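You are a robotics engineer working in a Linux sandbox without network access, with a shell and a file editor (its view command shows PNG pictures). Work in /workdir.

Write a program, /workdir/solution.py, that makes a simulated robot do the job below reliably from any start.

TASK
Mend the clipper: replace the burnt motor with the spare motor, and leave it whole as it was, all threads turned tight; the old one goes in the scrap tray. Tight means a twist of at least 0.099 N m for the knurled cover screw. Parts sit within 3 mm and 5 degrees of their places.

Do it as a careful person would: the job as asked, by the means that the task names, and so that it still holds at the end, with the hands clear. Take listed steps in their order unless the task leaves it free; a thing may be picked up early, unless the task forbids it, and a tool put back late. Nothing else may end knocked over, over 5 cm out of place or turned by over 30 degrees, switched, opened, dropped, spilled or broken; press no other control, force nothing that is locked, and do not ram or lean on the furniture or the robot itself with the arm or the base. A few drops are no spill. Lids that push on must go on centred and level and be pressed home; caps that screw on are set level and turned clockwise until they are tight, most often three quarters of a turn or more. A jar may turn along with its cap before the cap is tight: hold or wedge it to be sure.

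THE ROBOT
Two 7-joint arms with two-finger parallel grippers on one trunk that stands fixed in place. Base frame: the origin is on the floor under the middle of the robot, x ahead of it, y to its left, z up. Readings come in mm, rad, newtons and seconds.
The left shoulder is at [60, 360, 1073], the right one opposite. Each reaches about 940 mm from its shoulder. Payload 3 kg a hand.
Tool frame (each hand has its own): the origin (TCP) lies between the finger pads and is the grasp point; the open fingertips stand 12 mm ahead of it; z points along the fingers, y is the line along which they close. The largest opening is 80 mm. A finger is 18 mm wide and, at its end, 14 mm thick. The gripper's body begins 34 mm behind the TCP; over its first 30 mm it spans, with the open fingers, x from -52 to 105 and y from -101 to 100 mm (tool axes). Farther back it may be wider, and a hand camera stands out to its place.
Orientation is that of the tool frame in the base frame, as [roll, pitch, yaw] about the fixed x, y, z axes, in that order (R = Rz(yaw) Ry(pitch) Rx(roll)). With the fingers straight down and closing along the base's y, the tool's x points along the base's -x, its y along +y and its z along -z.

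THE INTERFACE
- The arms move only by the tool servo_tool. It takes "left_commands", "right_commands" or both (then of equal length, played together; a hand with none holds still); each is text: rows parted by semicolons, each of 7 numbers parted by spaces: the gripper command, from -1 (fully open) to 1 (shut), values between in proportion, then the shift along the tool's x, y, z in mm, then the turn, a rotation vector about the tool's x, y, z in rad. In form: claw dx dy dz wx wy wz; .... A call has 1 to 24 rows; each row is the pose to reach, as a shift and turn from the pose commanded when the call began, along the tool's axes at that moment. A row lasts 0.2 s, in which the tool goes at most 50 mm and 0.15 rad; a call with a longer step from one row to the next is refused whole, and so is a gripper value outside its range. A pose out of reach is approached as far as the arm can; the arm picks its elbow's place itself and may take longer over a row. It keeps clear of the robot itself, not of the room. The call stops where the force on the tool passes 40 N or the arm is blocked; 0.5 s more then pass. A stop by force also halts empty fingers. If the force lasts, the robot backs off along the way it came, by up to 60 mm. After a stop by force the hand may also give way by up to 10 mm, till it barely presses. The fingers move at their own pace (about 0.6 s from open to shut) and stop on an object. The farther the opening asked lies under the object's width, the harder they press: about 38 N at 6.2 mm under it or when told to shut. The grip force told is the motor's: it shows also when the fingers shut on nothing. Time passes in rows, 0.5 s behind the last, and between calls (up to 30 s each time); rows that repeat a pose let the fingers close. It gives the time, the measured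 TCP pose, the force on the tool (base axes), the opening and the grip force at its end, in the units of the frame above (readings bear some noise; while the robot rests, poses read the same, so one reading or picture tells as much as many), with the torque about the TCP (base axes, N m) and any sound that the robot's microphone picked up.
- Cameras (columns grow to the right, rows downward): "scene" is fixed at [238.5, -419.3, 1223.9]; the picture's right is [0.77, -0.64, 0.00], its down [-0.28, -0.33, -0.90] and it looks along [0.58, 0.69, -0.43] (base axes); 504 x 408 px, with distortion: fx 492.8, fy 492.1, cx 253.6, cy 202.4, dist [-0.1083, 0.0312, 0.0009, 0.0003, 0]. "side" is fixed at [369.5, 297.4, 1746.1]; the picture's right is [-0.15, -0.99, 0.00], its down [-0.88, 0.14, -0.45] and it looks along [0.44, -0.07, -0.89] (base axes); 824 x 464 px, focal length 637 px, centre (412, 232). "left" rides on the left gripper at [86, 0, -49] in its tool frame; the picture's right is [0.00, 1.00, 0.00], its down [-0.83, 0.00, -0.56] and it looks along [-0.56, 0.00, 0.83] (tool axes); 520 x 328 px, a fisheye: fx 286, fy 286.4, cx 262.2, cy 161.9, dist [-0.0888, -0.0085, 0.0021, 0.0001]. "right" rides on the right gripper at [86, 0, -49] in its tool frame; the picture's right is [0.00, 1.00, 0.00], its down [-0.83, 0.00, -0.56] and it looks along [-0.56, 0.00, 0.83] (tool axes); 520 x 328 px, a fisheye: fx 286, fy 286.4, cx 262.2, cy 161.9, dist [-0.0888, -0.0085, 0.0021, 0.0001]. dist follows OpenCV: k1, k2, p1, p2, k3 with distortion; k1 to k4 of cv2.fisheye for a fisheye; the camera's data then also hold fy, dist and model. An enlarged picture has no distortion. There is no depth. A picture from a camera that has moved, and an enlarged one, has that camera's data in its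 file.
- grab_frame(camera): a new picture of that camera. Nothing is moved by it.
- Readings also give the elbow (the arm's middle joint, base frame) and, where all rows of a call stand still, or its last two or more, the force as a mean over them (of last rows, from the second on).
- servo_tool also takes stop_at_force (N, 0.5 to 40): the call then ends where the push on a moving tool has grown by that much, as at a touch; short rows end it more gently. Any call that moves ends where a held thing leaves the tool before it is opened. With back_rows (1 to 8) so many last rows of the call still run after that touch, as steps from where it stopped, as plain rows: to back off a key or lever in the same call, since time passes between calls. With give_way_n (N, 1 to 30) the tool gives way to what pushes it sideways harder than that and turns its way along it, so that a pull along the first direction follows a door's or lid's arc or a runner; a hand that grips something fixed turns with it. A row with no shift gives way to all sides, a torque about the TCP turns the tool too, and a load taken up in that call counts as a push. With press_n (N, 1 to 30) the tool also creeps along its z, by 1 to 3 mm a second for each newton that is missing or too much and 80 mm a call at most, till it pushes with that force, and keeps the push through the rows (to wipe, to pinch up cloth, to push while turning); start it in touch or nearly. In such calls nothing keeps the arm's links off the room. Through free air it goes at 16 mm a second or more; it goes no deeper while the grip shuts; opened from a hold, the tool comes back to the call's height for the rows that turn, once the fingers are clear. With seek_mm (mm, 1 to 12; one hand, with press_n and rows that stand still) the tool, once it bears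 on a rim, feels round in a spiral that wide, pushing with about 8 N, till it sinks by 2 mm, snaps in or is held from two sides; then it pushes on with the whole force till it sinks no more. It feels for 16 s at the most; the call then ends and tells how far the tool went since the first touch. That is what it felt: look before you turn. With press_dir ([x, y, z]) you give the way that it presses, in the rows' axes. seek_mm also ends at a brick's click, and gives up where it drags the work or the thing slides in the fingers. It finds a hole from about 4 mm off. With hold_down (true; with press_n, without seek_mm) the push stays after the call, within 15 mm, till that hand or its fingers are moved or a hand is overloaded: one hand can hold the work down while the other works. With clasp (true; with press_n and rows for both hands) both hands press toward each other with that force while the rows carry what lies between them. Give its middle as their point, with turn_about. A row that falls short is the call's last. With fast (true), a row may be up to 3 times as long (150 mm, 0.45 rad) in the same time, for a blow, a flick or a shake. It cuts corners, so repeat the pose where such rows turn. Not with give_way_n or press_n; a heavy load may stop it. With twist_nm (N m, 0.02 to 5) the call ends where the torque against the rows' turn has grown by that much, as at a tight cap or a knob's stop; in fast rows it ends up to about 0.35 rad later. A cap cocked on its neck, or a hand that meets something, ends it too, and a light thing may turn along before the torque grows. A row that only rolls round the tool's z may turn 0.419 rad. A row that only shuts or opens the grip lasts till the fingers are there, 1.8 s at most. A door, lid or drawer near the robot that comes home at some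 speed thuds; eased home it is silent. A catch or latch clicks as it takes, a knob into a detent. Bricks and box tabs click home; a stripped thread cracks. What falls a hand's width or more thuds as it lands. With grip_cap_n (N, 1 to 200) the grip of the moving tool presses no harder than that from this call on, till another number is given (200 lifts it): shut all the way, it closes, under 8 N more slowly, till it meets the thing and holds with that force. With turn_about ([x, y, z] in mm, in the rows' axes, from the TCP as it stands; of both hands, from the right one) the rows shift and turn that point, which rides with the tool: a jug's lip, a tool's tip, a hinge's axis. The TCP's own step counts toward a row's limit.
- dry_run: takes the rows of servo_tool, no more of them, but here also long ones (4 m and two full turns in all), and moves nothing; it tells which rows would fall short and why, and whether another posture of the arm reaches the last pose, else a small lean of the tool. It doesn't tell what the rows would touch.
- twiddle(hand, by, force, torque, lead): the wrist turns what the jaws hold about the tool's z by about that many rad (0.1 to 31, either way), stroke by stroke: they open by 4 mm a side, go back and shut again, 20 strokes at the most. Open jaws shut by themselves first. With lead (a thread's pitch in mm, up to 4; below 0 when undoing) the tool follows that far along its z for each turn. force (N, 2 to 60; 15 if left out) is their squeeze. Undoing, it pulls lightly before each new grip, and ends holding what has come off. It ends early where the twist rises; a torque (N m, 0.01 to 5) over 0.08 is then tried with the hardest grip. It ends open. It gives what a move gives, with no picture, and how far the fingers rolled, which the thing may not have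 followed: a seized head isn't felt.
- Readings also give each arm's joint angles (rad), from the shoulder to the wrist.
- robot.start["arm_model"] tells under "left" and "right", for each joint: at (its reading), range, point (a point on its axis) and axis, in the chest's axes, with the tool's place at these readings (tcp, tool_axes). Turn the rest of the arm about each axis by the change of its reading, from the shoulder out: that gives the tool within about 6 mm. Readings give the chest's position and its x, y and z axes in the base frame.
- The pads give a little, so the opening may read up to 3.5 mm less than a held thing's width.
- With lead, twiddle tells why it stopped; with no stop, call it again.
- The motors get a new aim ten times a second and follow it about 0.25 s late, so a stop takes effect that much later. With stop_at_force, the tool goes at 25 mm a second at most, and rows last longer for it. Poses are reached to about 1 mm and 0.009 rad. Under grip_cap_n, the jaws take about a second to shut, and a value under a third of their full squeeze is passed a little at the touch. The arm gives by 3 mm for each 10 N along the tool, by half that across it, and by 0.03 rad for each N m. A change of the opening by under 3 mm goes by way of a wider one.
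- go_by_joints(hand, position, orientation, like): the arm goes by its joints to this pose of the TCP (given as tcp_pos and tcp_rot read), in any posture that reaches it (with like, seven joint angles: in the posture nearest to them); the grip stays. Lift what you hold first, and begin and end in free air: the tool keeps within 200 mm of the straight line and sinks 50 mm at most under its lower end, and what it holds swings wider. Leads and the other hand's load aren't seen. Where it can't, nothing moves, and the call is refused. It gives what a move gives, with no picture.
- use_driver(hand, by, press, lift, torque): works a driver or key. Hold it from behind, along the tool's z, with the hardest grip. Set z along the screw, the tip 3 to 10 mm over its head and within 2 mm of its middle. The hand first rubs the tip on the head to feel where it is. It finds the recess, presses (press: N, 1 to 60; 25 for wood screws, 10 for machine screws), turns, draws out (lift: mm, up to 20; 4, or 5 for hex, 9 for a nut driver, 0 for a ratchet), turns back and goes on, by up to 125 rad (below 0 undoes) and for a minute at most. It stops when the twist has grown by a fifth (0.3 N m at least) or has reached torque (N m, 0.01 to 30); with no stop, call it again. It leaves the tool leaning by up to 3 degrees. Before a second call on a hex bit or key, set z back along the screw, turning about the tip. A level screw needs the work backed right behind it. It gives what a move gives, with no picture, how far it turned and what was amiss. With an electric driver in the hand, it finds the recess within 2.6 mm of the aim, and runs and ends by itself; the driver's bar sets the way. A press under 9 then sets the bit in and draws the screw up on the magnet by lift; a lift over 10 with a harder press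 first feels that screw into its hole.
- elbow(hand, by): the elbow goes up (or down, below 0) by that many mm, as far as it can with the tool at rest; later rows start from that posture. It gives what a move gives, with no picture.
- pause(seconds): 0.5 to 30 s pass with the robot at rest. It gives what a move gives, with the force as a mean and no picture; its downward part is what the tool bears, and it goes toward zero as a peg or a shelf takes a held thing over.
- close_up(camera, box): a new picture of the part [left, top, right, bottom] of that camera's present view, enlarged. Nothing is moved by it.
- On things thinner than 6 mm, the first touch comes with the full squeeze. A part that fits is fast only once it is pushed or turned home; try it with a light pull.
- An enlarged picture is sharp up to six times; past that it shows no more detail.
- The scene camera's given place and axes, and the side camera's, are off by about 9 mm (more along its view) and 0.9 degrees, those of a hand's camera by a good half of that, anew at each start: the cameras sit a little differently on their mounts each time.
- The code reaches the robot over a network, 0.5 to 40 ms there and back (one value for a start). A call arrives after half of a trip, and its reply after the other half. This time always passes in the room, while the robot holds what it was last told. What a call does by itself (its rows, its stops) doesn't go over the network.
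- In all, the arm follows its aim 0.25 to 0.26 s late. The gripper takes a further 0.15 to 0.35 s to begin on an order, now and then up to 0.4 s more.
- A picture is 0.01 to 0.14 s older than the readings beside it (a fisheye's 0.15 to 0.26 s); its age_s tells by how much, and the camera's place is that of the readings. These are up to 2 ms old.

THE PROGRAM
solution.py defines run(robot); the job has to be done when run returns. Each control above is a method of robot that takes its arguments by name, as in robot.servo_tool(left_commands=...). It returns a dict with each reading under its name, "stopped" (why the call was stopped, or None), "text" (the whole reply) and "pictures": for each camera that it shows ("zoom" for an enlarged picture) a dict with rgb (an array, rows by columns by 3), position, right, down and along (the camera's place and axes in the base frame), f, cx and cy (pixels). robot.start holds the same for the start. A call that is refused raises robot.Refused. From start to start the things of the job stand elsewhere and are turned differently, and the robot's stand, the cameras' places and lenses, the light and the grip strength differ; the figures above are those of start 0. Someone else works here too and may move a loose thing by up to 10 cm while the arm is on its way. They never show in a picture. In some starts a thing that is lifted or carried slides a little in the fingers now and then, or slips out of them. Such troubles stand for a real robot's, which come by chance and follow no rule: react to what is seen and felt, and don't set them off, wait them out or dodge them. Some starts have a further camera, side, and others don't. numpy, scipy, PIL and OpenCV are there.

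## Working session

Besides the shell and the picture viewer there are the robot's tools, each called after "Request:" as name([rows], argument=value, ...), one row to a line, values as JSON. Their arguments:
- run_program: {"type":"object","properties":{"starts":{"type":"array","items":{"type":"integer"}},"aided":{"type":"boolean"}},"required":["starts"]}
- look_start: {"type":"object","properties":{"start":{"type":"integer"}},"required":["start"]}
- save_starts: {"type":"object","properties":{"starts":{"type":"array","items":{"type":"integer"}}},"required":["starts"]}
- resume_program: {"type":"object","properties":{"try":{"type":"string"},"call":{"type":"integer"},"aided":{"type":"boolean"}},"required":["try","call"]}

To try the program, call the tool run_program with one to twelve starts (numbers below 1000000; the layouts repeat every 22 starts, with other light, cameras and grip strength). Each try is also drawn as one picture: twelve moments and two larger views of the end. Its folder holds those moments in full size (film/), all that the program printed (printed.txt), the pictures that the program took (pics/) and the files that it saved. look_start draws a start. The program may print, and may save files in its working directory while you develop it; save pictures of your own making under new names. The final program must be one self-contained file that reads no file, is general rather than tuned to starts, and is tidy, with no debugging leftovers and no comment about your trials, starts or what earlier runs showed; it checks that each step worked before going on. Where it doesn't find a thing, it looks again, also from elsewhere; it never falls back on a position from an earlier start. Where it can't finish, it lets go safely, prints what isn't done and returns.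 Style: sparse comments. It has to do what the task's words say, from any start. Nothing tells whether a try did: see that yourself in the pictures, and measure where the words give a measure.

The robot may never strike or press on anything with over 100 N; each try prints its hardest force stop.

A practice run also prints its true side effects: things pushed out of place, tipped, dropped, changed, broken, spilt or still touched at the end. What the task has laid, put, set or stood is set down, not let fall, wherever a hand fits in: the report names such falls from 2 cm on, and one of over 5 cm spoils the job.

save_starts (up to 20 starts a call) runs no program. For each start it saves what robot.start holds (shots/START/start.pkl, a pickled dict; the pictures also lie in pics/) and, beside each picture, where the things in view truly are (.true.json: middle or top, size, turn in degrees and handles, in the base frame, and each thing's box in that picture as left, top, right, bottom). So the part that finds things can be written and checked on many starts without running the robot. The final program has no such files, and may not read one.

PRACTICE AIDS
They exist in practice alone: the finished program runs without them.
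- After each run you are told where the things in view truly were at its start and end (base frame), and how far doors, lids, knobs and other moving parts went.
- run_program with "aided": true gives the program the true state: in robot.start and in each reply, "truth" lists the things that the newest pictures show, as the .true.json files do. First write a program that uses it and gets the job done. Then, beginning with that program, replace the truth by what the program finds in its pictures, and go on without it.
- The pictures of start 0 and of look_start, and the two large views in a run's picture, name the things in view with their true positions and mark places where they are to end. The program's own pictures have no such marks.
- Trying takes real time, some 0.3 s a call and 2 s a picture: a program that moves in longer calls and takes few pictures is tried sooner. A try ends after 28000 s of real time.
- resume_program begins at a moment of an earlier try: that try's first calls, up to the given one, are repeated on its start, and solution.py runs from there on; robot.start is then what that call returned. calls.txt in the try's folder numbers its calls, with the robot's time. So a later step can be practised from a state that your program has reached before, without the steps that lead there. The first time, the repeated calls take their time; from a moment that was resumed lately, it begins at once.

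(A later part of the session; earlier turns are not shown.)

```bash
cd /workdir && cat src/0_*.py src/1_geo.py src/3_parts.py 2>/dev/null
```

```text
"""Replaces the burnt motor of a hair clipper. Units: mm, rad, N, N m."""
import functools
import itertools
from dataclasses import dataclass

import cv2
import numpy as np
from scipy.optimize import least_squares
from scipy.spatial import ConvexHull
from scipy.spatial.transform import Rotation

X, Y, Z = np.eye(3)
DOWN = np.diag([-1., 1., -1.])
DEG = np.pi / 180
inv, norm = np.linalg.inv, np.linalg.norm


class Setback(Exception):
    """A step did not work and may be tried afresh."""


class Stuck(Exception):
    """The job cannot be finished."""


# Poses

def rot(v):
    return Rotation.from_rotvec(v).as_matrix()


def rotvec(R):
    return Rotation.from_matrix(R[:3, :3]).as_rotvec()


def frame(p=(0, 0, 0), R=np.eye(3)):
    T = np.eye(4)
    T[:3, 3], T[:3, :3] = p, R
    return T


def flat(x, y, z, yaw=0.0):
    return frame((x, y, z), rot(Z * yaw))


def moved(T, pts):
    return np.asarray(pts, float) @ T[:3, :3].T + T[:3, 3]


def shifted(T, d):
    return frame(d) @ T


def nudged(T, x, about=(0, 0, 0)):
    """T shifted by x[:3] and turned by x[3:] fiftieths of a rad about one of its own points."""
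    c = moved(T, about)
    return frame(c + x[:3], rot(np.asarray(x[3:]) / 50)) @ shifted(T, -c)


def heading(T):
    return np.arctan2(T[1, 0], T[0, 0])


def wrap(a):
    return (a + np.pi) % (2 * np.pi) - np.pi


def gap(A, B):
    return norm(A[:3, 3] - B[:3, 3]), norm(rotvec(A[:3, :3].T @ B[:3, :3]))


def grid(*axes):
    return np.array(list(itertools.product(*axes)), float)


# The things of the job. Each has x toward the comb and its origin under its middle.

# Colours: log(red / green) and log(blue / green) against those of the mat, and their spread.
MAT, STEEL, CREAM, BROWN = (0.0, 0.0, 0.07), (0.16, -0.14, 0.08), (0.24, -0.26, 0.13), (0.38, -0.3, 0.16)
BLUE, RED, BRASS, YELLOW = (-0.15, 0.26, 0.13), (0.88, -0.07, 0.33), (0.45, -0.85, 0.4), (0.39, -1.3, 0.45)


@dataclass
class Grip:
    axis: np.ndarray  # along which the fingers close
    point: tuple
    width: float
    play: float = 15  # how much wider the fingers open
    lift: float = 2  # how much higher they may take it
    roll: float = 0  # how far they may lean sideways, in degrees
    cost: float = 0


class Part:
    """rests: its other ways to lie. turn: the least turn about z after which it looks the same."""

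    def __init__(self, name, solids, grips=(), rests=(), turn=2 * np.pi):
        self.name, self.solids, self.grips, self.turn = name, solids, grips, turn
        self.rests = [np.eye(3)] + [rot(np.array(r) * DEG) for r in rests]
        self.pts = np.vstack([s.pts for s in solids])
        self.lo, self.hi = self.pts.min(0), self.pts.max(0)
        self.middle, self.size = (self.lo + self.hi) / 2, max(self.hi - self.lo)
        self.boxes = [(s.lo, s.hi) for s in solids]
        self.skin = np.vstack([grid(*[np.linspace(a, b, int((b - a) / 9) + 2) for a, b in zip(*box)])
                               for box in self.boxes])

    def resting(self, R, x, y, floor):
        """The pose with orientation R and the middle over (x, y), lying on the height floor."""
        T = shifted(frame(R=R), (x, y, 0) - R @ self.middle)
        return shifted(T, Z * (floor - moved(T, self.pts)[:, 2].min()))


def block(x, y, z, colour=None, **options):
    return Solid(grid(x, y, z), colour, **options)


def ring(r, z, x=0.0, weight=1.0):
    return Solid(turned([(r, z - 0.02), (r, z + 0.02)]) + X * x, weight=weight, step=1)


def motor(can, cap):
    arc = np.linspace(-1, 1, 7) * np.arcsin(10 / 13.5)
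    section = [(s * 13.5 * np.cos(a), 10 + 13.5 * np.sin(a)) for s in (1, -1) for a in arc]
    rods = [turned([(r, a), (r, b)], 12)[:, [2, 0, 1]] + Z * 10 for r, a, b in ((1, 19, 29), (3.9, 29, 37))]
    return [Solid(np.array([(x, *p) for x in (-14, 19) for p in section]), can),
            Solid(np.array([(x, *p) for x in (-19, -14) for p in section]), cap),
            Solid(rods[0], weight=0.5), Solid(rods[1], BRASS)]


def cover_solids(at=(0, 0, 0)):
    shoulder = [(11 * (1 - np.cos(a)), 13.3 + 14.6 * np.sin(a)) for a in np.linspace(0, np.pi / 2, 7)]
    return [Solid(rounded(85, 22.8, 12.4, [(0, 0), *shoulder]) + at, RED, step=4),
            Solid(grid((30.1, 51.7), (-5.72, 5.72), (27.7, 29.25)) + at)]


def screw_head(at=(0, 0, 0)):
    return Solid(turned([(7.85, 11.1), (7.85, 20.1), (7.05, 20.9)]) + at, BRASS, step=1)


MOTOR_GRIPS = [Grip(Y, (0, 0, 15), 27, lift=5, roll=14), Grip(Y, (0, 0, 22), 27, roll=14, cost=3),
               Grip(X, (9, 0, 15), 56, lift=4, cost=24)]
MOTOR_RESTS = [(90, 0, 0), (-90, 0, 0), (0, -90, 0)]
BOX_RESTS = [(0, 90, 0), (90, 0, 0), (180, 0, 0)]

SCREW = Part('screw', [screw_head(), Solid(turned([(2, 0.5), (2, 11)], 12), step=1)],
             [Grip(Y, (0, 0, 24.5), 16, lift=0)], [(0, 90, 0), (180, 0, 0)], turn=0)
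COVER = Part('cover', cover_solids(), [Grip(Y, (x, 0, 17), 46, cost=abs(x) / 4) for x in (0, 20, 40)],
             [(90, 0, 0), (180, 0, 0)])
CLAMP = Part('clamp', [block((-6.6, 6.6), (-17.3, 17.3), (20.8, 23.5), BLUE),
                       block((-6.6, 6.6), (-5.9, 5.9), (23.5, 31.7), BLUE),
                       *[block((-6.6, 6.6), (s * 14.4, s * 17.3), (0, 20.8), BLUE) for s in (1, -1)]],
             [Grip(Y, (0, 0, 24.5), 35), Grip(X, (0, 0, 33.2), 13.2, play=4, lift=0, cost=20)], BOX_RESTS, turn=np.pi)
YOKE = Part('yoke', [block((-6, 6), (-13, 13), (15, 24), CREAM),
                     *[block((-6, 6), (s * 4.5, s * 13), (0, 15), CREAM) for s in (1, -1)]],
            [Grip(Y, (0, 0, 22.5), 26)], BOX_RESTS, turn=np.pi)
BURNT = Part('burnt motor', motor(BROWN, None), MOTOR_GRIPS, MOTOR_RESTS)
SPARE = Part('spare motor', motor(STEEL, STEEL), MOTOR_GRIPS, MOTOR_RESTS)
STAND = Part('screw stand', [Solid(turned([(14, 0), (14, 4)]), STEEL), Solid(turned([(8, 4), (8, 16)]), STEEL),
                             ring(3.9, 16.05)], turn=0)
TRAY = Part('scrap tray', [Solid(rounded(55, 45, 8, [(2, 0), (0, 22)]), YELLOW, step=3)], turn=np.pi)
TRAY.boxes = [(np.array(a), np.array(b)) for a, b in (
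    ((-55, -45, 0), (55, 45, 4)), ((-55, -45, 0), (-49, 45, 22)), ((49, -45, 0), (55, 45, 22)),
    ((-55, -45, 0), (55, -39, 22)), ((-55, 39, 0), (55, 45, 22)))]

# The clipper's origin is on the mat, under the middle of the motor's can.
SEATS = {BURNT: (0, 0, 12), SPARE: (0, 0, 12), CLAMP: (0, 0, 12), YOKE: (33, 0, 12),
         COVER: (-15, 0, 21), SCREW: (-29, 0, 38)}
JIG = block((-114.3, 111.7), (-33.2, 33.2), (0, 6.5), step=4)
CLOSED = [screw_head(SEATS[SCREW]), *cover_solids(SEATS[COVER])]
BODY = Part('clipper', [Solid(turned([(4.95, 33.5), (4.95, 43.3)]) - X * 29, BRASS, step=1), ring(3.2, 43.35, -29),
                        Solid(rounded(85.2, 22.7, 11, [(4, 9), (0, 16), (0, 20.7)]) - X * 15, weight=0.6, step=3)])
BODY.boxes = [(np.array(a), np.array(b)) for a, b in (
    ((-115, -34, 0), (112, 34, 15)), ((-101, -23, 0), (100, 23, 20.5)), ((-101, -20, 0), (-38, 20, 28)),
    ((48, -23, 0), (100, 23, 27)), ((-34, -5, 0), (-24, 5, 44)))]
PITCH, THREAD = 0.7, 4.3
CARD_LEAN, CARD_HEIGHT = 27 * DEG, 300
```

```bash
cd /workdir && cat src/4_arm.py src/x_seek.py src/x_log.py
```

```text
# Arms

SHOULDER = {'left': np.array([60., 360., 1073.]), 'right': np.array([60., -360., 1073.])}
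WRIST_MIDDLE = {'left': -0.785, 'right': 0.785}
CAMERA = frame((86, 0, -49), np.array([[0, 1, 0], [-0.8272, 0, -0.5619], [-0.5619, 0, 0.8272]]).T)


def tool(p, yaw, pitch=0.0):
    """Fingers down, the camera behind the heading yaw. A pitch over 0 raises the camera."""
    return frame(p, rot(Z * yaw) @ DOWN @ rot(Y * pitch))


def aimed_at(p, yaw, pitch, distance):
    T = tool((0, 0, 0), yaw, pitch)
    return shifted(T, p - moved(T @ CAMERA, Z * distance))


def finger_solids(opening):
    return [Solid(np.vstack([grid((-10, 10), s * (opening / 2 + np.array([-0.5, 16])), (13, -10)),
                             grid((-12, 12), s * (opening / 2 + np.array([2, 32])), (-45,))]), weight=0)
            for s in (1, -1)]


def finger_points(opening):
    return np.vstack([grid((-9, 0, 9), s * (opening / 2 + np.array(y)), z)
                      for s in (1, -1) for y, z in (((0, 7, 14), (12, 0, -12)), ((10, 26), (-22,)))])


HAND_POINTS = np.vstack([
    grid((-21, 0, 21), np.arange(-100, 101, 10), (-34,)),
    grid((-24, 24), np.arange(-100, 101, 20), (-70, -105)),
    grid((-52, -40, -28), (-20, 0, 20), (-46, -85)),
    grid((-60, 60), (-90, 0, 90), (-125, -200)),
    [(x, y, z) for x, z in ((76, -58), (97, -45), (110, -65), (90, -86)) for y in (-13, 0, 13)]])


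class Arm:
    def __init__(self, robot, side):
        self.robot, self.side = robot, side
        self.reply, self.lens = robot.start, robot.start['pictures'][side]
        self.aim, self.opening = self.pose, 80.0
        self.part = self.grasp = self.grip = None
        self.mount, self.mat_hue, self.offsets = np.zeros(6), np.zeros(2), []

    def read(self, name):
        return self.reply[f'{self.side}_{name}']

    @property
    def pose(self):
        return frame(self.read('tcp_pos'), Rotation.from_euler('xyz', self.read('tcp_rot')).as_matrix())

    @property
    def width(self):
        return self.read('gripper_width')

    def points(self):
        """The hand and what it holds, in the tool's frame."""
        held = [moved(inv(self.grasp), self.part.skin)] if self.part else []
        return np.vstack([HAND_POINTS, finger_points(self.width), *held])

    def split(self, T):
        """The tool's lean from the vertical, its yaw as the wrist can take it, and the wrist's share of that."""
        axis = np.cross(-Z, T[:3, 2])
        lean = axis * np.arctan2(norm(axis), -T[2, 2]) / max(norm(axis), 1e-9)
        out = T[:3, 3] - 207 * T[:3, 2] - SHOULDER[self.side]
        middle = np.arctan2(out[1], out[0]) + WRIST_MIDDLE[self.side]
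        share = wrap(heading(rot(-lean) @ T[:3, :3] @ DOWN) - middle)
        return lean, middle + share, share

    def spare_reach(self, T):
        out = T[:3, 3] - 207 * T[:3, 2] - SHOULDER[self.side]
        across = out - T[:3, 2] * (out @ T[:3, 2])
        return 714 - norm(out - 88 * across / norm(across))

    def reaches(self, T):
        return self.spare_reach(T) > 0 and abs(self.split(T)[2]) < 2.7

    def line(self, A, B, step, turn=0.14):
        (lean0, yaw0, _), (lean1, yaw1, _) = self.split(A), self.split(B)
        n = int(max(gap(A, B)[0] / step, (abs(yaw1 - yaw0) + norm(lean1 - lean0)) / turn)) + 1
        return [frame(A[:3, 3] + t * (B - A)[:3, 3],
                      rot(lean0 + t * (lean1 - lean0)) @ rot(Z * (yaw0 + t * (yaw1 - yaw0))) @ DOWN)
                for t in np.arange(1, n + 1) / n]

    def play(self, rows, **options):
        """Plays (opening, pose) rows in one call and tells why it stopped, if it did."""
        text = []
        for opening, T in rows:
            D = inv(self.aim) @ T
            text.append(' '.join(f'{v:.4f}' for v in (1 - opening / 40, *D[:3, 3], *rotvec(D))))
        self.reply = self.robot.servo_tool(**{f'{self.side}_commands': '; '.join(text)}, **options)
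        self.opening, self.aim = rows[-1]
        off, turn = gap(self.aim, self.pose)
        if self.reply['stopped'] or off > 12 or turn > 0.12:
            self.aim = self.pose
        return self.reply['stopped']

    def follow(self, poses, step=45.0, **options):
        while poses:
            rows = [T for A, B in zip([self.aim, *poses], poses) for T in self.line(A, B, step)]
            why = self.play([(self.opening, T) for T in rows[:20]], **options)
            if why:
                return why
            poses = rows[20:]

    def go(self, T, step=30.0, **options):
        return self.follow([T, T], step, **options)

    def lower(self, T, force=3.0, step=2.0):
        """Goes toward T until something is touched."""
        return self.follow([T], step, stop_at_force=force)

    def rise(self, height, step=15.0):
        return self.follow([shifted(self.aim, Z * height)], step)

    def settle(self, T, within=0.6):
        """Corrects the command until the measured pose is T."""
        for _ in range(6):
            now = self.pose
            d, w = (T - now)[:3, 3], rotvec(T[:3, :3] @ now[:3, :3].T)
            if norm(d * [1, 1, 0.5]) < within and norm(w) < 0.018 * within:
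                break
            gain = 1 if norm(d) > 1.5 else 0.7
            if self.follow([frame(self.aim[:3, 3] + gain * d, rot(gain * w) @ self.aim[:3, :3])], 10):
                break
        self.aim = self.pose

    def jaws(self, opening):
        self.play([(opening, self.aim)] * 2)

    def rest(self, seconds=0.5):
        self.reply = self.robot.pause(seconds=seconds)

    def load(self):
        self.rest(1.0)
        return -self.read('mean force')[2]

    def photo(self, p=None, half=None):
        """The whole picture, or an enlarged one of half mm around the point p."""
        self.rest()
        pose = self.pose
        eye = pose @ CAMERA @ frame(self.mount[:3], rot(self.mount[3:] / 100))
        if p is None:
            pic = dict(self.robot.grab_frame(camera=self.side)['pictures'][self.side])
        else:
            size = np.array(self.lens['rgb'].shape[1::-1])
            h = min(half * self.lens['f'] / norm(p - eye[:3, 3]), size.min() / 2 - 1)
            centre = np.clip(project(self.lens, eye, p), h, size - h)
            reply = self.robot.close_up(camera=self.side, box=[float(v) for v in (*(centre - h), *(centre + h))])
            pic = dict(reply['pictures']['zoom'])
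        # The camera's given place and the tool's reading differ by a steady offset.
        self.offsets.append(pic['position'] - (pose @ CAMERA)[:3, 3])
        pic['position'] = pic['position'] - np.median(self.offsets, axis=0)
        return View(pic, self.mount, self.mat_hue, [(finger_solids(self.width), pose)])




_insert = Job.insert
def insert(self, arm, goal):
    part = arm.part
    if part is not CLAMP:
        tests = [((1.5, 0), 'give'), ((0, -2.5), 'give'), ((-1.5, 0), 'seek'), ((0, 3), 'seek')]
        for offset, how in tests:
            T0 = goal @ arm.grasp
            T = goal @ frame((*offset, 0)) @ arm.grasp
            above = shifted(T, Z * (14 if part is COVER else 11))
            arm.go(above, 5); arm.settle(above, 0.5); t0 = LOG['t']
            def rep(tag):
                say('   TEST', part.name, offset, tag, 'd', (arm.pose - T0)[:3, 3] @ goal[:3, :3], 'turn', rotvec(arm.pose @ inv(T0)) / DEG, 'F', arm.read('ft_force'), f"{LOG['t'] - t0:.1f}s", (arm.reply['stopped'] or '')[:250])
            if how == 'give':
                arm.follow([shifted(T, -Z * 6)], 1.5, stop_at_force=6, give_way_n=1); rep('give')
            else:
                arm.lower(shifted(T, -Z * 6)); arm.rest(); rep('touch ' + str(arm.read('mean force')))
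                arm.play([(arm.opening, arm.aim)] * 2, press_n=6, seek_mm=4, press_dir=[float(v) for v in -arm.aim[2, :3]]); rep('seek')
                say([l for l in arm.reply['text'].split('\n') if not l.startswith(('left', 'right', 'chest', 'time'))])
            arm.aim = arm.pose
            arm.rise(16, 3); self.check_grasp(arm); say('      ', true_text(BODY))
    _insert(self, arm, goal)
Job.insert = insert


# ---- development logging ----
import pickle, time, sys, os, traceback
np.set_printoptions(precision=2, suppress=True, linewidth=170)
LOG = dict(call=0, t=0.0, truth={}, n=0, job=None)
PARTS = (SCREW, COVER, CLAMP, YOKE, BURNT, SPARE, STAND, TRAY, BODY)
TRUE_NAME = {SCREW: 'knurled cover screw', COVER: 'clipper cover', CLAMP: 'motor clamp', YOKE: 'drive yoke', BURNT: 'burnt motor', SPARE: 'spare motor', STAND: 'screw stand', TRAY: 'scrap tray', BODY: 'hair clipper body'}
import builtins
def say(*a):
    with open('log.txt', 'a') as f: builtins.print(f"[{LOG['call']:4d} {LOG['t']:4.0f}]", *a, file=f)
def print(*a):
    say('PRINT', *a); builtins.print(f"[{LOG['call']}]", *[str(x)[:200] for x in a], flush=True)
class Proxy:
    def __init__(s, robot):
        s._r, s.start, s.Refused = robot, robot.start, robot.Refused
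    def __getattr__(s, name):
        def call(**kw):
            r = getattr(s._r, name)(**kw)
            LOG['call'] += 1; LOG['t'] = r.get('time_s', LOG['t'])
            if r.get('pictures'): LOG['truth'] = {t['name']: t for t in r.get('truth', [])}
            side = 'right' if 'right_commands' in kw or kw.get('hand') == 'right' else 'left'
            if r.get('stopped') or r.get('heard'):
                say('   !', side, np.array(r[side + '_tcp_pos']), 'w', r[side + '_gripper_width'], (r.get('stopped') or '')[:110], '| heard ' + str(r['heard']) if r.get('heard') else '', r.get('fingers rolled', ''))
            for line in r.get('text', '').split('\n'):
                if 'short' in line or 'out of reach' in line: say('   ?', line[:200])
            return r
        return call
def true_text(part):
    t = LOG['truth'].get(TRUE_NAME[part])
    return f"true {t.get('centre', t.get('top'))} {t.get('yaw')} tilt {t.get('tilt')}" if t else ''
_match, _calibrate, _photo, _load = match, calibrate, Arm.photo, Arm.load
def match(view, solids, poses, span, step, others=(), **kw):
    t0 = time.process_time()
    score, T = _match(view, solids, poses, span, step, others, **kw)
    part = next((p for p in PARTS if p.solids is solids), None)
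    if part:
        d = (moved(T, part.middle) - moved(poses[0], part.middle))
        say(f"   see {sys._getframe(1).f_code.co_name} {part.name} {score:.2f} at {moved(T, part.middle + X * (0.6 if part is BODY else 0))} yaw {heading(T) / DEG:.1f} tilt {np.arccos(min(T[2, 2], 1)) / DEG:.1f} d {d} {true_text(part)} ({time.process_time() - t0:.1f}s) pic {view.call}")
        name = lambda s: next((p.name for p in PARTS if p.solids is s), None)
        with open('matches.pkl', 'ab') as f:
            pickle.dump(dict(call=view.call, part=part.name, poses=poses, span=span, step=step, others=[(name(s), P) for s, P in others], kw=kw, score=score, T=T, who=sys._getframe(1).f_code.co_name, truth=LOG['truth'].get(TRUE_NAME[part])), f)
    return score, T
def calibrate(views, T, loose):
    score, T = _calibrate(views, T, loose)
    say(f'   cal {len(views)} {score:.2f} {T[:3, 3]} {heading(T) / DEG:.1f} mount {views[0].mount} {true_text(BODY)}')
    return score, T
def photo(self, p=None, half=None):
    v = _photo(self, p, half); v.call = LOG['call']
    with open('views.pkl', 'ab') as f:
        pickle.dump(dict(call=v.call, side=self.side, pic={k: x for k, x in v.pic.items() if k != 'rgb'}, mount=self.mount.copy(), hue=self.mat_hue.copy(), width=self.width, pose=self.pose, truth=LOG['truth'], held=(self.part.name, self.grasp) if self.part else None), f)
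    return v
def load(self):
    w = _load(self); say(f'   load {w:.2f}'); return w
Arm.photo, Arm.load = photo, load
_refit = Bench.refit_clipper
def refit(self, views):
    ok = _refit(self, views); T = self.poses[BODY]; say('   refit', ok, T[:3, 3], f'{heading(T) / DEG:.1f}', true_text(BODY), [v.call for v in views]); return ok
Bench.refit_clipper = refit
def traced(name, text):
    inner = getattr(Job, name)
    def outer(self, *a, **k):
        LOG['job'] = self
        if text: say(name, text(self, *a, **k))
        t0 = time.process_time()
        r = inner(self, *a, **k)
        if name == 'plan':
            if r[0]:
                q = r[0]; T = q[3] @ q[1]; lean, yaw, _ = q[0].split(T)
                say(f'plan {a[0].name} {r[1]:.0f}: {q[0].side} grasp {q[1][:3, 3]} lean {norm(lean) / DEG:.0f} yaw {yaw / DEG:.0f} goal {q[3][:3, 3]} {heading(q[3]) / DEG:.0f} spare {q[0].spare_reach(T):.0f} hand {self.bench.clearance(moved(T, HAND_POINTS), [a[0]]):.0f} ({time.process_time() - t0:.1f}s)')
            else: say('plan', a[0].name, 'none', f'({time.process_time() - t0:.1f}s)')
        if name == 'over_screw': say('   arc', r[0], round(r[1] / DEG), round(r[2] / DEG))
        if name == 'take_hold': say('   holds w', a[0].width, 'grip', a[0].read('gripper_force'), 'at', a[0].pose[:3, 3])
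        if name == 'survey':
            for (box,), C in self.bench.card: say('   card', moved(C, [0, box[0][1], 0]), moved(C, [0, box[1][1], 0]))
            pickle.dump((self.bench.z, {p.name: T for p, T in self.bench.poses.items()}, self.bench.card, self.bench.mat), open('bench.pkl', 'wb'))
        return r
    setattr(Job, name, outer)
for n in ('plan', 'over_screw', 'take_hold', 'survey'): traced(n, None)
traced('hunt', lambda s, p, *a, **k: p.name); traced('pick', lambda s, a, p, *r: f'{a.side} {p.name}'); traced('put', lambda s, a, g, pl: f'{a.part.name} {pl.__name__} tcp {(g @ a.grasp)[:3, 3]}')
traced('unscrew', lambda s: ''); traced('tighten', lambda s: '')
_run = run
def run(robot):
    try: _run(Proxy(robot))
    except Exception: say(traceback.format_exc()); builtins.print('CRASH', traceback.format_exc()[-400:])
    say('end')
```

```bash
cd /workdir && cat src/6_job.py
```

```text
# The job

PARKED = {'left': tool((450, 420, 1060), 0), 'right': tool((450, -420, 1060), 0)}
OVERVIEWS = [tool((x, y, 1080), yaw * DEG) for x, y, yaw in ((520, 250, 0), (520, -80, 0), (480, 80, 35), (480, 80, -35))]
HOVER, LIFTED_CLIPPER, TIGHT, AWKWARD = 55, 1.2, 0.14, 40
TRIALS = [(0, 0), (1.2, 0), (-1.2, 0), (0, 1.2), (0, -1.2), (2.4, 0), (-2.4, 0),
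          (1.4, 1.6), (-1.4, 1.6), (-1.4, -1.6), (1.4, -1.6), (3.6, 0), (-3.6, 0)]


@functools.cache
def grasps(part):
    """(cost, the tool's pose in the part's frame, grip), the plainest first."""
    found = []
    for grip in part.grips:
        yaws = np.arange(0, 360, 180 if part.turn else 30) + 90 * grip.axis[0]
        rolls, lifts = np.unique(np.linspace(-grip.roll, grip.roll, 5)), np.unique(np.linspace(0, grip.lift, 3))
        for yaw, pitch, roll, lift in grid(yaws, range(-40, 60, 10), rolls, lifts):
            lean = nudged(np.eye(4), [0, 0, 0, 50 * roll * DEG, 0, 0], part.middle)
            grasp = lean @ tool(grip.point + Z * lift, yaw * DEG, pitch * DEG)
            if distance(moved(grasp, HAND_POINTS), part.boxes) > 5:
                found.append((grip.cost + abs(pitch) / 2 + abs(roll) + 2 * lift, grasp, grip))
    return sorted(found, key=lambda f: f[0])


class Job:
    def __init__(self, robot):
        self.robot, self.bench = robot, Bench()
        self.left, self.right = self.arms = Arm(robot, 'left'), Arm(robot, 'right')

    # Getting about

    def margin(self, arm, poses):
        if self.bench.z is None:
            return np.inf
        pts = arm.points()
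        return self.bench.clearance(np.array([moved(T, pts) for T in poses])).min()

    def park(self, arm):
        if gap(arm.pose, PARKED[arm.side])[0] > 20:
            self.cross(arm, PARKED[arm.side])

    def travel(self, arm, goal):
        self.park(self.right if arm is self.left else self.left)
        self.cross(arm, goal)

    def cross(self, arm, goal):
        """Goes up, over and down, as low as keeps the hand and its load clear of everything."""
        start = arm.aim = arm.pose
        for height in np.arange(min(start[2, 3], goal[2, 3]), 1150, 10):
            A, B = (shifted(T, Z * max(height - T[2, 3], 0)) for T in (start, goal))
            if self.margin(arm, [A, *arm.line(A, B, 12)]) > 14:
                break
        why = arm.follow([A, A, B, B, goal], 30 if arm.part else 45)
        self.check_hold(arm)
        if why:
            raise Setback(f'the {arm.side} arm was stopped on its way: {why}')

    def look(self, arm, p, half, distance, yaw=0, pitch=0):
        """A picture of p from about the given side, leaning as much as reach demands."""
        axis = np.cross(p - SHOULDER[arm.side], Z)
        for lean, more in grid(range(0, 56, 7), (0, 40, 80)):
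            T = frame(p, rot(axis / norm(axis) * lean * DEG)) @ aimed_at(0 * Z, yaw * DEG, pitch * DEG, distance + more)
            if arm.reaches(T) and arm.spare_reach(T) > 10 and self.margin(arm, [T]) > 18:
                self.travel(arm, T)
                return arm.photo(p, half) if half else arm.photo()

    # Finding things

    def overview(self, T):
        self.travel(self.left, T)
        return self.left.photo()

    def survey(self):
        bench, views, best = self.bench, [], (0.0, None)
        for T in OVERVIEWS:
            views.append(self.overview(T))
            if len(views) == 1:
                learn_mat_hue(views[0])
            best = max(best, spot_clipper(views[-1]), key=lambda f: f[0])
            if len(views) > 1 and best[0] > 0.45:
                break
        if best[0] < 0.3:
            raise Stuck('the clipper was not found')
        self.place_clipper(best[1], views)
        self.learn_camera(self.left, [(250, 0, 0), (140, 60, 0), (170, 0, -20), (140, -90, 22), (210, -90, -10),
                                      (160, -160, 0)], views)
        for part in (STAND, SPARE, TRAY):
            self.hunt(part, views)
        self.learn_camera(self.right, [(300, 60, -12), (260, 0, -12), (280, 110, -5), (170, 50, 0)])

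    def place_clipper(self, T, views):
        self.bench.z = T[2, 3]
        self.bench.poses.update({BODY: T, **{part: T @ frame(SEATS[part]) for part in (COVER, SCREW)}})
        self.bench.chart(views)

    def learn_camera(self, arm, sides, overviews=None):
        """Calibrates a hand's camera on the closed clipper. With overviews, it also refines the clipper's pose."""
        views, score = [], 0.0
        for side in sides:
            body = self.bench.poses[BODY]
            view = self.look(arm, moved(body, (-2, 0, 52)), 55, *side)
            if view:
                if not arm.mat_hue.any():
                    learn_mat_hue(arm.photo())
                views.append(view)
                score, body = calibrate(views, body, loose=bool(overviews))
                if overviews:
                    self.place_clipper(body, overviews)
        if score < 0.4:
            raise Stuck(f'the {arm.side} camera does not show the clipper well enough')

    def hunt(self, part, views=()):
        """Finds a part whose place is not known."""
        bench, arm, tried = self.bench, self.left, []
        last = bench.poses.pop(part, None)

        def wide_views():
            yield from views
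            if last is not None:
                yield self.look(arm, np.r_[last[:2, 3], bench.z], None, 260)
            for T in OVERVIEWS:
                yield self.overview(T)

        for view in filter(None, wide_views()):
            for p in bench.candidates(view, part)[:2]:
                if sum(norm(p - q) < 20 for q in tried) < 2:
                    tried.append(p)
                    close = self.look(arm, p, part.size / 2 + 25, 130 + part.size)
                    if close and bench.identify(close, part, p):
                        return
        raise Stuck(f'the {part.name} was not found')

    def inspect(self):
        """Looks at the open clipper from its side and from its end."""
        for sides in (((0, 5), (-90, 10)), ((40, 0), (-60, -10))):
            p = moved(self.bench.poses[BODY], (-15, 0, 25))
            views = [view for side in sides if (view := self.look(self.left, p, 90, 175, *side))]
            if views and self.bench.refit_clipper(views):
                return
        raise Stuck('the open clipper is not seen where it was')

    # Places: lists of (cost, pose), the best first

    def seat(self, part):
        T = self.bench.poses[BODY] @ frame(SEATS[part])
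        return self.alike(part, shifted(T, Z * THREAD * (part is SCREW)))

    def stand(self, part):
        return self.alike(part, shifted(self.bench.poses[STAND], Z * 6))

    @staticmethod
    def alike(part, T):
        return [(0, T @ frame(R=rot(Z * yaw * DEG))) for yaw in range(0, 360, 360 if part.turn else 15)]

    def tray(self, part):
        found = []
        for x, y, yaw in grid((-14, 0, 14), (-10, 0, 10), range(0, 360, 15)):
            T = part.resting(rot(Z * yaw * DEG), x, y, 4)
            if (abs(moved(T, part.pts)[:, :2]) < (44, 34)).all():
                found.append((np.hypot(x, y) / 2, self.bench.poses[TRAY] @ T))
        return sorted(found, key=lambda f: f[0])

    def on_mat(self, part, near, arm):
        """Free places round the point near, from which that arm can take the part again."""
        bench, found = self.bench, []
        room = bench.room(part)
        spots = PLAN[::6, ::6][room[::6, ::6] > 30]
        far = norm((spots - near)[:, :2], axis=1) / 15
        far += np.maximum(norm((spots - SHOULDER[arm.side])[:, :2], axis=1) - 760, 0)
        for turn in range(-150, 181, 30):
            T = part.resting(rot(Z * (heading(bench.poses[BODY]) + turn * DEG)), 0, 0, bench.z)
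            free = room[cells(spots[:, None] + moved(T, part.skin))].min(1)
            cost = far + abs(turn) / 15 + np.maximum(42 - free, 0) / 2
            found += [(c, shifted(T, p)) for c, p in zip(cost[free > 22], spots[free > 22])]
        return sorted(found, key=lambda f: f[0])

    def mat(self, part):
        return self.on_mat(part, self.bench.poses[BODY][:3, 3] + (-90, 210, 0), self.left)

    def between(self, part):
        """Places where a part can wait for another grasp or the other hand."""
        poses = self.bench.poses
        taker = self.right if part is BURNT and poses[TRAY][1, 3] < 0 else self.left
        return self.on_mat(part, poses[BODY][:3, 3] * (1, 0, 0) - (100, 0, 0), taker)

    # Planning

    def effort(self, arm, part, T, grip):
        """How awkward the tool pose T is for taking or leaving the part."""
        if not (arm.reaches(T) and arm.reaches(shifted(T, Z * 40)) and arm.reaches(T @ frame(-Z * HOVER))):
            return np.inf
        fingers = self.bench.clearance(moved(T, finger_points(grip.width + grip.play)), [part])
        hand = self.bench.clearance(moved(T, HAND_POINTS), [part])
        if fingers < 0 or hand < 0:
            return np.inf
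        return 3 * max(10 - hand, 0) + max(15 - arm.spare_reach(T), 0) + 2 * abs(arm.split(T)[2])

    def plan(self, part, goals, arms):
        """The cheapest (arm, grasp, grip, goal) that takes the part to one of the goals, and its cost."""
        best, least = None, np.inf
        holder = next((arm for arm in self.arms if arm.part), None)
        for arm in arms:
            if holder:
                options = [(0, arm.grasp, arm.grip)] if arm is holder else []
            else:
                options = grasps(part)
            for cost, grasp, grip in options:
                cost += 10 * (arm is self.right)
                if cost < least and not holder:
                    cost += self.effort(arm, part, self.bench.poses[part] @ grasp, grip)
                for extra, goal in goals:
                    if cost + extra >= least:
                        break
                    total = cost + extra + self.effort(arm, part, goal @ grasp, grip)
                    if total < least:
                        best, least = (arm, grasp, grip, goal), total
        return best, least

    def bring(self, part, place):
        """Takes a part to a place, by way of the mat if one grasp will not do, and tries afresh after setbacks."""
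        bench, staged = self.bench, False
        for _ in range(12):
            try:
                if part not in bench.poses and not any(arm.part for arm in self.arms):
                    self.hunt(part)
                free = [self.left] if bench.fitted(part) else self.arms
                way, (plan, cost) = place, self.plan(part, place(part), free if place == self.tray else [self.left])
                if cost > AWKWARD and place != self.mat and not (staged and plan):
                    detour, first = self.plan(part, self.between(part), free)
                    if first + AWKWARD / 2 < cost:
                        way, plan = self.between, detour
                if not plan:
                    raise Stuck(f'no way to carry the {part.name} was found')
                arm, grasp, grip, goal = plan
                if not arm.part:
                    self.pick(arm, part, grasp, grip)
                self.put(arm, goal, way)
                if way == place:
                    return
                staged = True
            except Setback as setback:
                print(f'{part.name}: {setback}')
        raise Stuck(f'the {part.name} could not be put in its place')

    # Taking and leaving

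    def check_hold(self, arm):
        if arm.part and arm.width < 0.5 * arm.grip.width:
            part, arm.part = arm.part, None
            self.bench.poses[part] = arm.pose @ inv(arm.grasp)
            arm.jaws(60)
            self.hunt(part)
            raise Setback('it slipped from the fingers')

    def check_grasp(self, arm):
        """Sees how the part lies in the fingers. Tells whether it has slid there."""
        part = arm.part
        view = arm.photo(moved(arm.pose @ inv(arm.grasp), part.middle), part.size / 2 + 15)
        self.check_hold(arm)
        pose, about = arm.pose, arm.grasp[:3, 3] + 6 * arm.grasp[:3, 2]
        T, across = pose @ inv(arm.grasp), pose[:3, 1]
        poses = [nudged(T, [0, 0, z, *(across * turn)], about) for z, turn in grid(range(-10, 5), range(-12, 13, 3))]
        score, seen = match(view, part.solids, poses, 0, 1, axes=(np.cross(across, Z), Z, across), about=about,
                            prior=(0.1, 4, 4))
        slid = score > 0.4 and norm(moved(seen, part.pts) - moved(T, part.pts), axis=1).max() > 1.1
        if slid:
            arm.grasp = inv(seen) @ pose
        return slid

    def take_hold(self, arm, part, grip):
        """Shuts the fingers on the part; its pose in the hand follows from the readings."""
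        arm.jaws(0)
        if not grip.width - 4.5 < arm.width < grip.width + 2:
            arm.jaws(grip.width + grip.play)
            arm.go(arm.aim @ frame(-Z * HOVER))
            raise Setback('the fingers did not close on it as they should')
        arm.part, arm.grasp, arm.grip = part, inv(self.bench.poses.pop(part)) @ arm.pose, grip

    def pick(self, arm, part, grasp, grip):
        bench, fitted = self.bench, self.bench.fitted(part)
        was = bench.poses[part]
        arm.opening = max(grip.width + grip.play, 36)
        self.travel(arm, was @ grasp @ frame(-Z * HOVER))
        if not bench.recheck(arm.photo(moved(was, part.middle), part.size / 2 + 25), part, 5 if fitted else 24):
            self.hunt(part)
            raise Setback('it was not where it had been')
        if gap(was, bench.poses[part])[0] > 8 or (part.turn and gap(was, bench.poses[part])[1] > 0.15):
            raise Setback('it has moved')
        T = bench.poses[part] @ grasp if part.turn else shifted(was @ grasp, (bench.poses[part] - was)[:3, 3])
        arm.opening, above = grip.width + grip.play, T @ frame(-Z * 24)
        arm.go(above)
        arm.settle(above, min(grip.play / 10, 1))
        if not arm.lower(T, 4, 4):
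            arm.settle(T, 0.8)
        elif gap(arm.pose, T)[0] > 3:
            arm.go(T @ frame(-Z * HOVER))
            raise Setback('the fingers met something on their way down')
        self.take_hold(arm, part, grip)
        centred = (inv(grasp) @ arm.grasp)[:3, 3] * (1, 0, 1) if part.turn else (inv(T) @ arm.pose)[2, 3] * Z
        arm.grasp = grasp @ frame(centred)
        if fitted:
            self.draw_out(arm)
        arm.rise(20, 7)
        self.check_hold(arm)

    def draw_out(self, arm):
        """Lifts a part off its seat. If it snaps in, a slight twist braces the clipper in its jig."""
        start = arm.aim
        for way in (0, 1, -1, 1, -1)[arm.part is CLAMP:]:
            for _ in range(6 * abs(way)):
                arm.go(frame(arm.aim[:3, 3], rot(Z * way * 0.015) @ arm.aim[:3, :3]))
                if abs(arm.read('moment')[2]) > 0.5:
                    break
            arm.rise(8, 0.7 if way else 2)
            arm.go(shifted(start, Z * 9))
            if arm.load() < LIFTED_CLIPPER:
                return
            arm.go(start, 2)
        self.let_go(arm)
        raise Setback('it does not come off the clipper')

    def let_go(self, arm):
        part, T = arm.part, arm.pose @ inv(arm.grasp)
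        arm.part, self.bench.poses[part] = None, T
        arm.jaws(arm.grip.width + arm.grip.play)
        arm.go(arm.aim @ frame(-Z * HOVER), 15)

    def height(self, arm, goal):
        """How far the held part is above its goal."""
        return (moved(arm.pose @ inv(arm.grasp), arm.part.middle) - moved(goal, arm.part.middle))[2]

    def insert(self, arm, goal):
        part = arm.part
        for offset in TRIALS:
            T = goal @ frame((*offset, 0)) @ arm.grasp
            above = shifted(T, Z * (14 if part is COVER else 11))
            arm.go(above, 5)
            arm.settle(above, 0.5)
            arm.lower(shifted(T, -Z * 6))
            if part is not SCREW and self.height(arm, goal) < 3:
                arm.lower(shifted(arm.aim, -Z * 5), 6, 1)
            self.check_hold(arm)
            if self.height(arm, goal) < 1.8 or self.check_grasp(arm) and self.height(arm, goal) < 1.8:
                return
            arm.rise(above[2, 3] - arm.aim[2, 3], 4)
        arm.rise(20)
        raise Setback('it does not go down into its place')

    def put(self, arm, goal, place):
        bench, part, snug = self.bench, arm.part, place in (self.seat, self.stand)
        self.travel(arm, shifted(goal, Z * 30) @ arm.grasp)
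        if self.check_grasp(arm):
            raise Setback('it slid in the fingers')
        if place == self.tray:
            was, view = bench.poses[TRAY], arm.photo(bench.poses[TRAY][:3, 3], 85)
            view.hidden_by.append((part.solids, arm.pose @ inv(arm.grasp)))
            if not bench.recheck(view, TRAY):
                self.hunt(TRAY)
                raise Setback('the tray was not where it had been')
            if gap(was, bench.poses[TRAY])[0] > 4 or gap(was, bench.poses[TRAY])[1] > 0.1:
                raise Setback('the tray has moved')
        if snug:
            self.insert(arm, goal)
        else:
            arm.lower(shifted(goal, Z * 10) @ arm.grasp, 4, 4) or arm.lower(shifted(goal, -Z * 6) @ arm.grasp)
            self.check_hold(arm)
            if self.height(arm, goal) > 8:
                arm.rise(20)
                raise Setback('something is in its way')
        self.let_go(arm)
        bench.poses[part] = goal
        if not bench.recheck(arm.photo(moved(goal, part.middle), part.size / 2 + 25), part, 6 if snug else 16):
            self.hunt(part)
            raise Setback('it is not seen where it was put')
        off, turn = gap(goal, bench.poses[part])
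        if place == self.seat and (off > 2.8 or part.turn and turn > 4 * DEG):
            raise Setback('it does not sit in its place')

    # The screw

    def over_screw(self):
        """Sets the open fingers round the screw's head. Returns the grip point and the free range of yaw."""
        bench, arm = self.bench, self.left
        p = moved(bench.poses[SCREW], SCREW.grips[0].point)
        yaws = np.arange(-150, 111, 5) * DEG
        room = np.array([bench.clearance(moved(tool(p, yaw), HAND_POINTS), [SCREW]) if arm.reaches(tool(p, yaw)) else -99
                         for yaw in yaws])
        _, i, n = max((min(room[i:i + n + 1].min(), 15) + n / 2 - abs(yaws[i + n // 2]), i, n)
                      for n in range(12, 29, 2) for i in range(len(yaws) - n))
        if room[i:i + n + 1].min() < 0:
            raise Stuck('the hand has no room to turn the screw')
        arm.opening = 32
        self.travel(arm, tool(p + Z * HOVER, yaws[i + n // 2]))
        if not bench.recheck(arm.photo(p - Z * 10, 30), SCREW, 6):
            raise Setback('the screw is not seen in the cover')
        p = moved(bench.poses[SCREW], SCREW.grips[0].point)
        T = tool(p, yaws[i + n // 2])
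        arm.go(shifted(T, Z * 15))
        arm.settle(shifted(T, Z * 15), 0.8)
        if arm.lower(T, 4, 4) and gap(arm.pose, T)[0] > 3:
            arm.rise(HOVER)
            raise Setback('the fingers met something on their way down to the screw')
        return p, yaws[i], yaws[i + n]

    def stroke(self, p, start, end, opening, **options):
        """Rolls the open hand to start, grips and turns toward end along the thread. Returns the angle turned."""
        arm = self.left

        def roll(opening, a, b, rise, **options):
            first, n = arm.aim, int(abs(b - a) / 0.38) + 1
            rows = [shifted(first, Z * rise * k / n) @ frame(R=rot(-Z * (b - a) * k / n)) for k in range(n + 1)]
            return arm.play([(opening, T) for T in rows], **options)

        roll(26, arm.split(arm.aim)[1], start, 0)
        if gap(arm.pose, tool(p, start))[0] > 0.9:
            arm.settle(tool(p, start), 0.7)
        why = roll(opening, start, end, (end - start) / (2 * np.pi) * PITCH, **options)
        if not 11 < arm.width < 18:
            arm.jaws(32)
            arm.rise(HOVER)
            raise Setback("the screw's head is not between the fingers")
        return arm.split(arm.pose)[1] - start, why

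    def unscrew(self):
        arm = self.left
        p, low, high = self.over_screw()
        turns, enough = 0.0, THREAD / PITCH + 0.4
        while turns < 12:
            angle, _ = self.stroke(p + Z * min(turns * PITCH, THREAD), low, high, 0)
            turns += max(angle, 0.3) / (2 * np.pi)
            if turns > enough:
                start = arm.aim
                arm.rise(4, 2)
                if arm.load() < LIFTED_CLIPPER:
                    self.bench.poses[SCREW] = frame(arm.pose[:3, 3] - SCREW.grips[0].point)
                    self.take_hold(arm, SCREW, SCREW.grips[0])
                    arm.rise(20, 7)
                    return
                arm.go(start, 2)
                enough = turns + 0.7
        arm.jaws(32)
        arm.rise(HOVER)
        raise Stuck('the screw does not come out')

    def tighten(self):
        arm = self.left
        p, low, high = self.over_screw()
        turns = 0.0
        while turns < 10:
            here = p - Z * min(turns * PITCH, THREAD)
            angle, why = self.stroke(here, high, low, 11, twist_nm=0.06)
            turns += max(-angle, 0.3) / (2 * np.pi)
            if why and turns > 4:
                arm.jaws(26)
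                arm.go(tool(here, high))
                arm.settle(tool(here, high), 0.6)
                arm.reply = self.robot.twiddle(hand=arm.side, by=1.0, force=30, torque=TIGHT, lead=PITCH)
                arm.aim, arm.opening = arm.pose, 26
                if 'torque' in (arm.reply['stopped'] or ''):
                    arm.jaws(32)
                    arm.rise(HOVER)
                    return
        arm.jaws(32)
        arm.rise(HOVER)
        raise Stuck('the screw does not come tight')

    # The steps

    def uncover(self):
        self.bring(COVER, self.mat)
        for part in (BURNT, YOKE, CLAMP):
            self.bench.poses[part] = self.bench.poses[BODY] @ frame(SEATS[part])
        self.inspect()

    def fit(self, part):
        if part is not SCREW:
            self.inspect()
        self.bring(part, self.seat)

    def steps(self):
        return [('find the parts', self.survey),
                ('undo the screw', self.unscrew),
                ('put the screw in its stand', lambda: self.bring(SCREW, self.stand)),
                ('take off the cover', self.uncover),
                ('take out the clamp', lambda: self.bring(CLAMP, self.mat)),
                ('take out the yoke', lambda: self.bring(YOKE, self.mat)),
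                ('put the burnt motor in the scrap tray', lambda: self.bring(BURNT, self.tray)),
                *[(f'fit the {part.name}', lambda part=part: self.fit(part)) for part in (SPARE, YOKE, CLAMP, COVER, SCREW)],
                ('tighten the screw', self.tighten)]


def run(robot):
    job = Job(robot)
    steps = job.steps()
    try:
        while steps:
            steps[0][1]()
            steps.pop(0)
        print('The clipper is mended.')
    except (Stuck, Setback, robot.Refused) as trouble:
        print(f'Stopped: {trouble}. Not done: ' + '; '.join(name for name, _ in steps))
    for arm in job.arms:
        job.park(arm)
```

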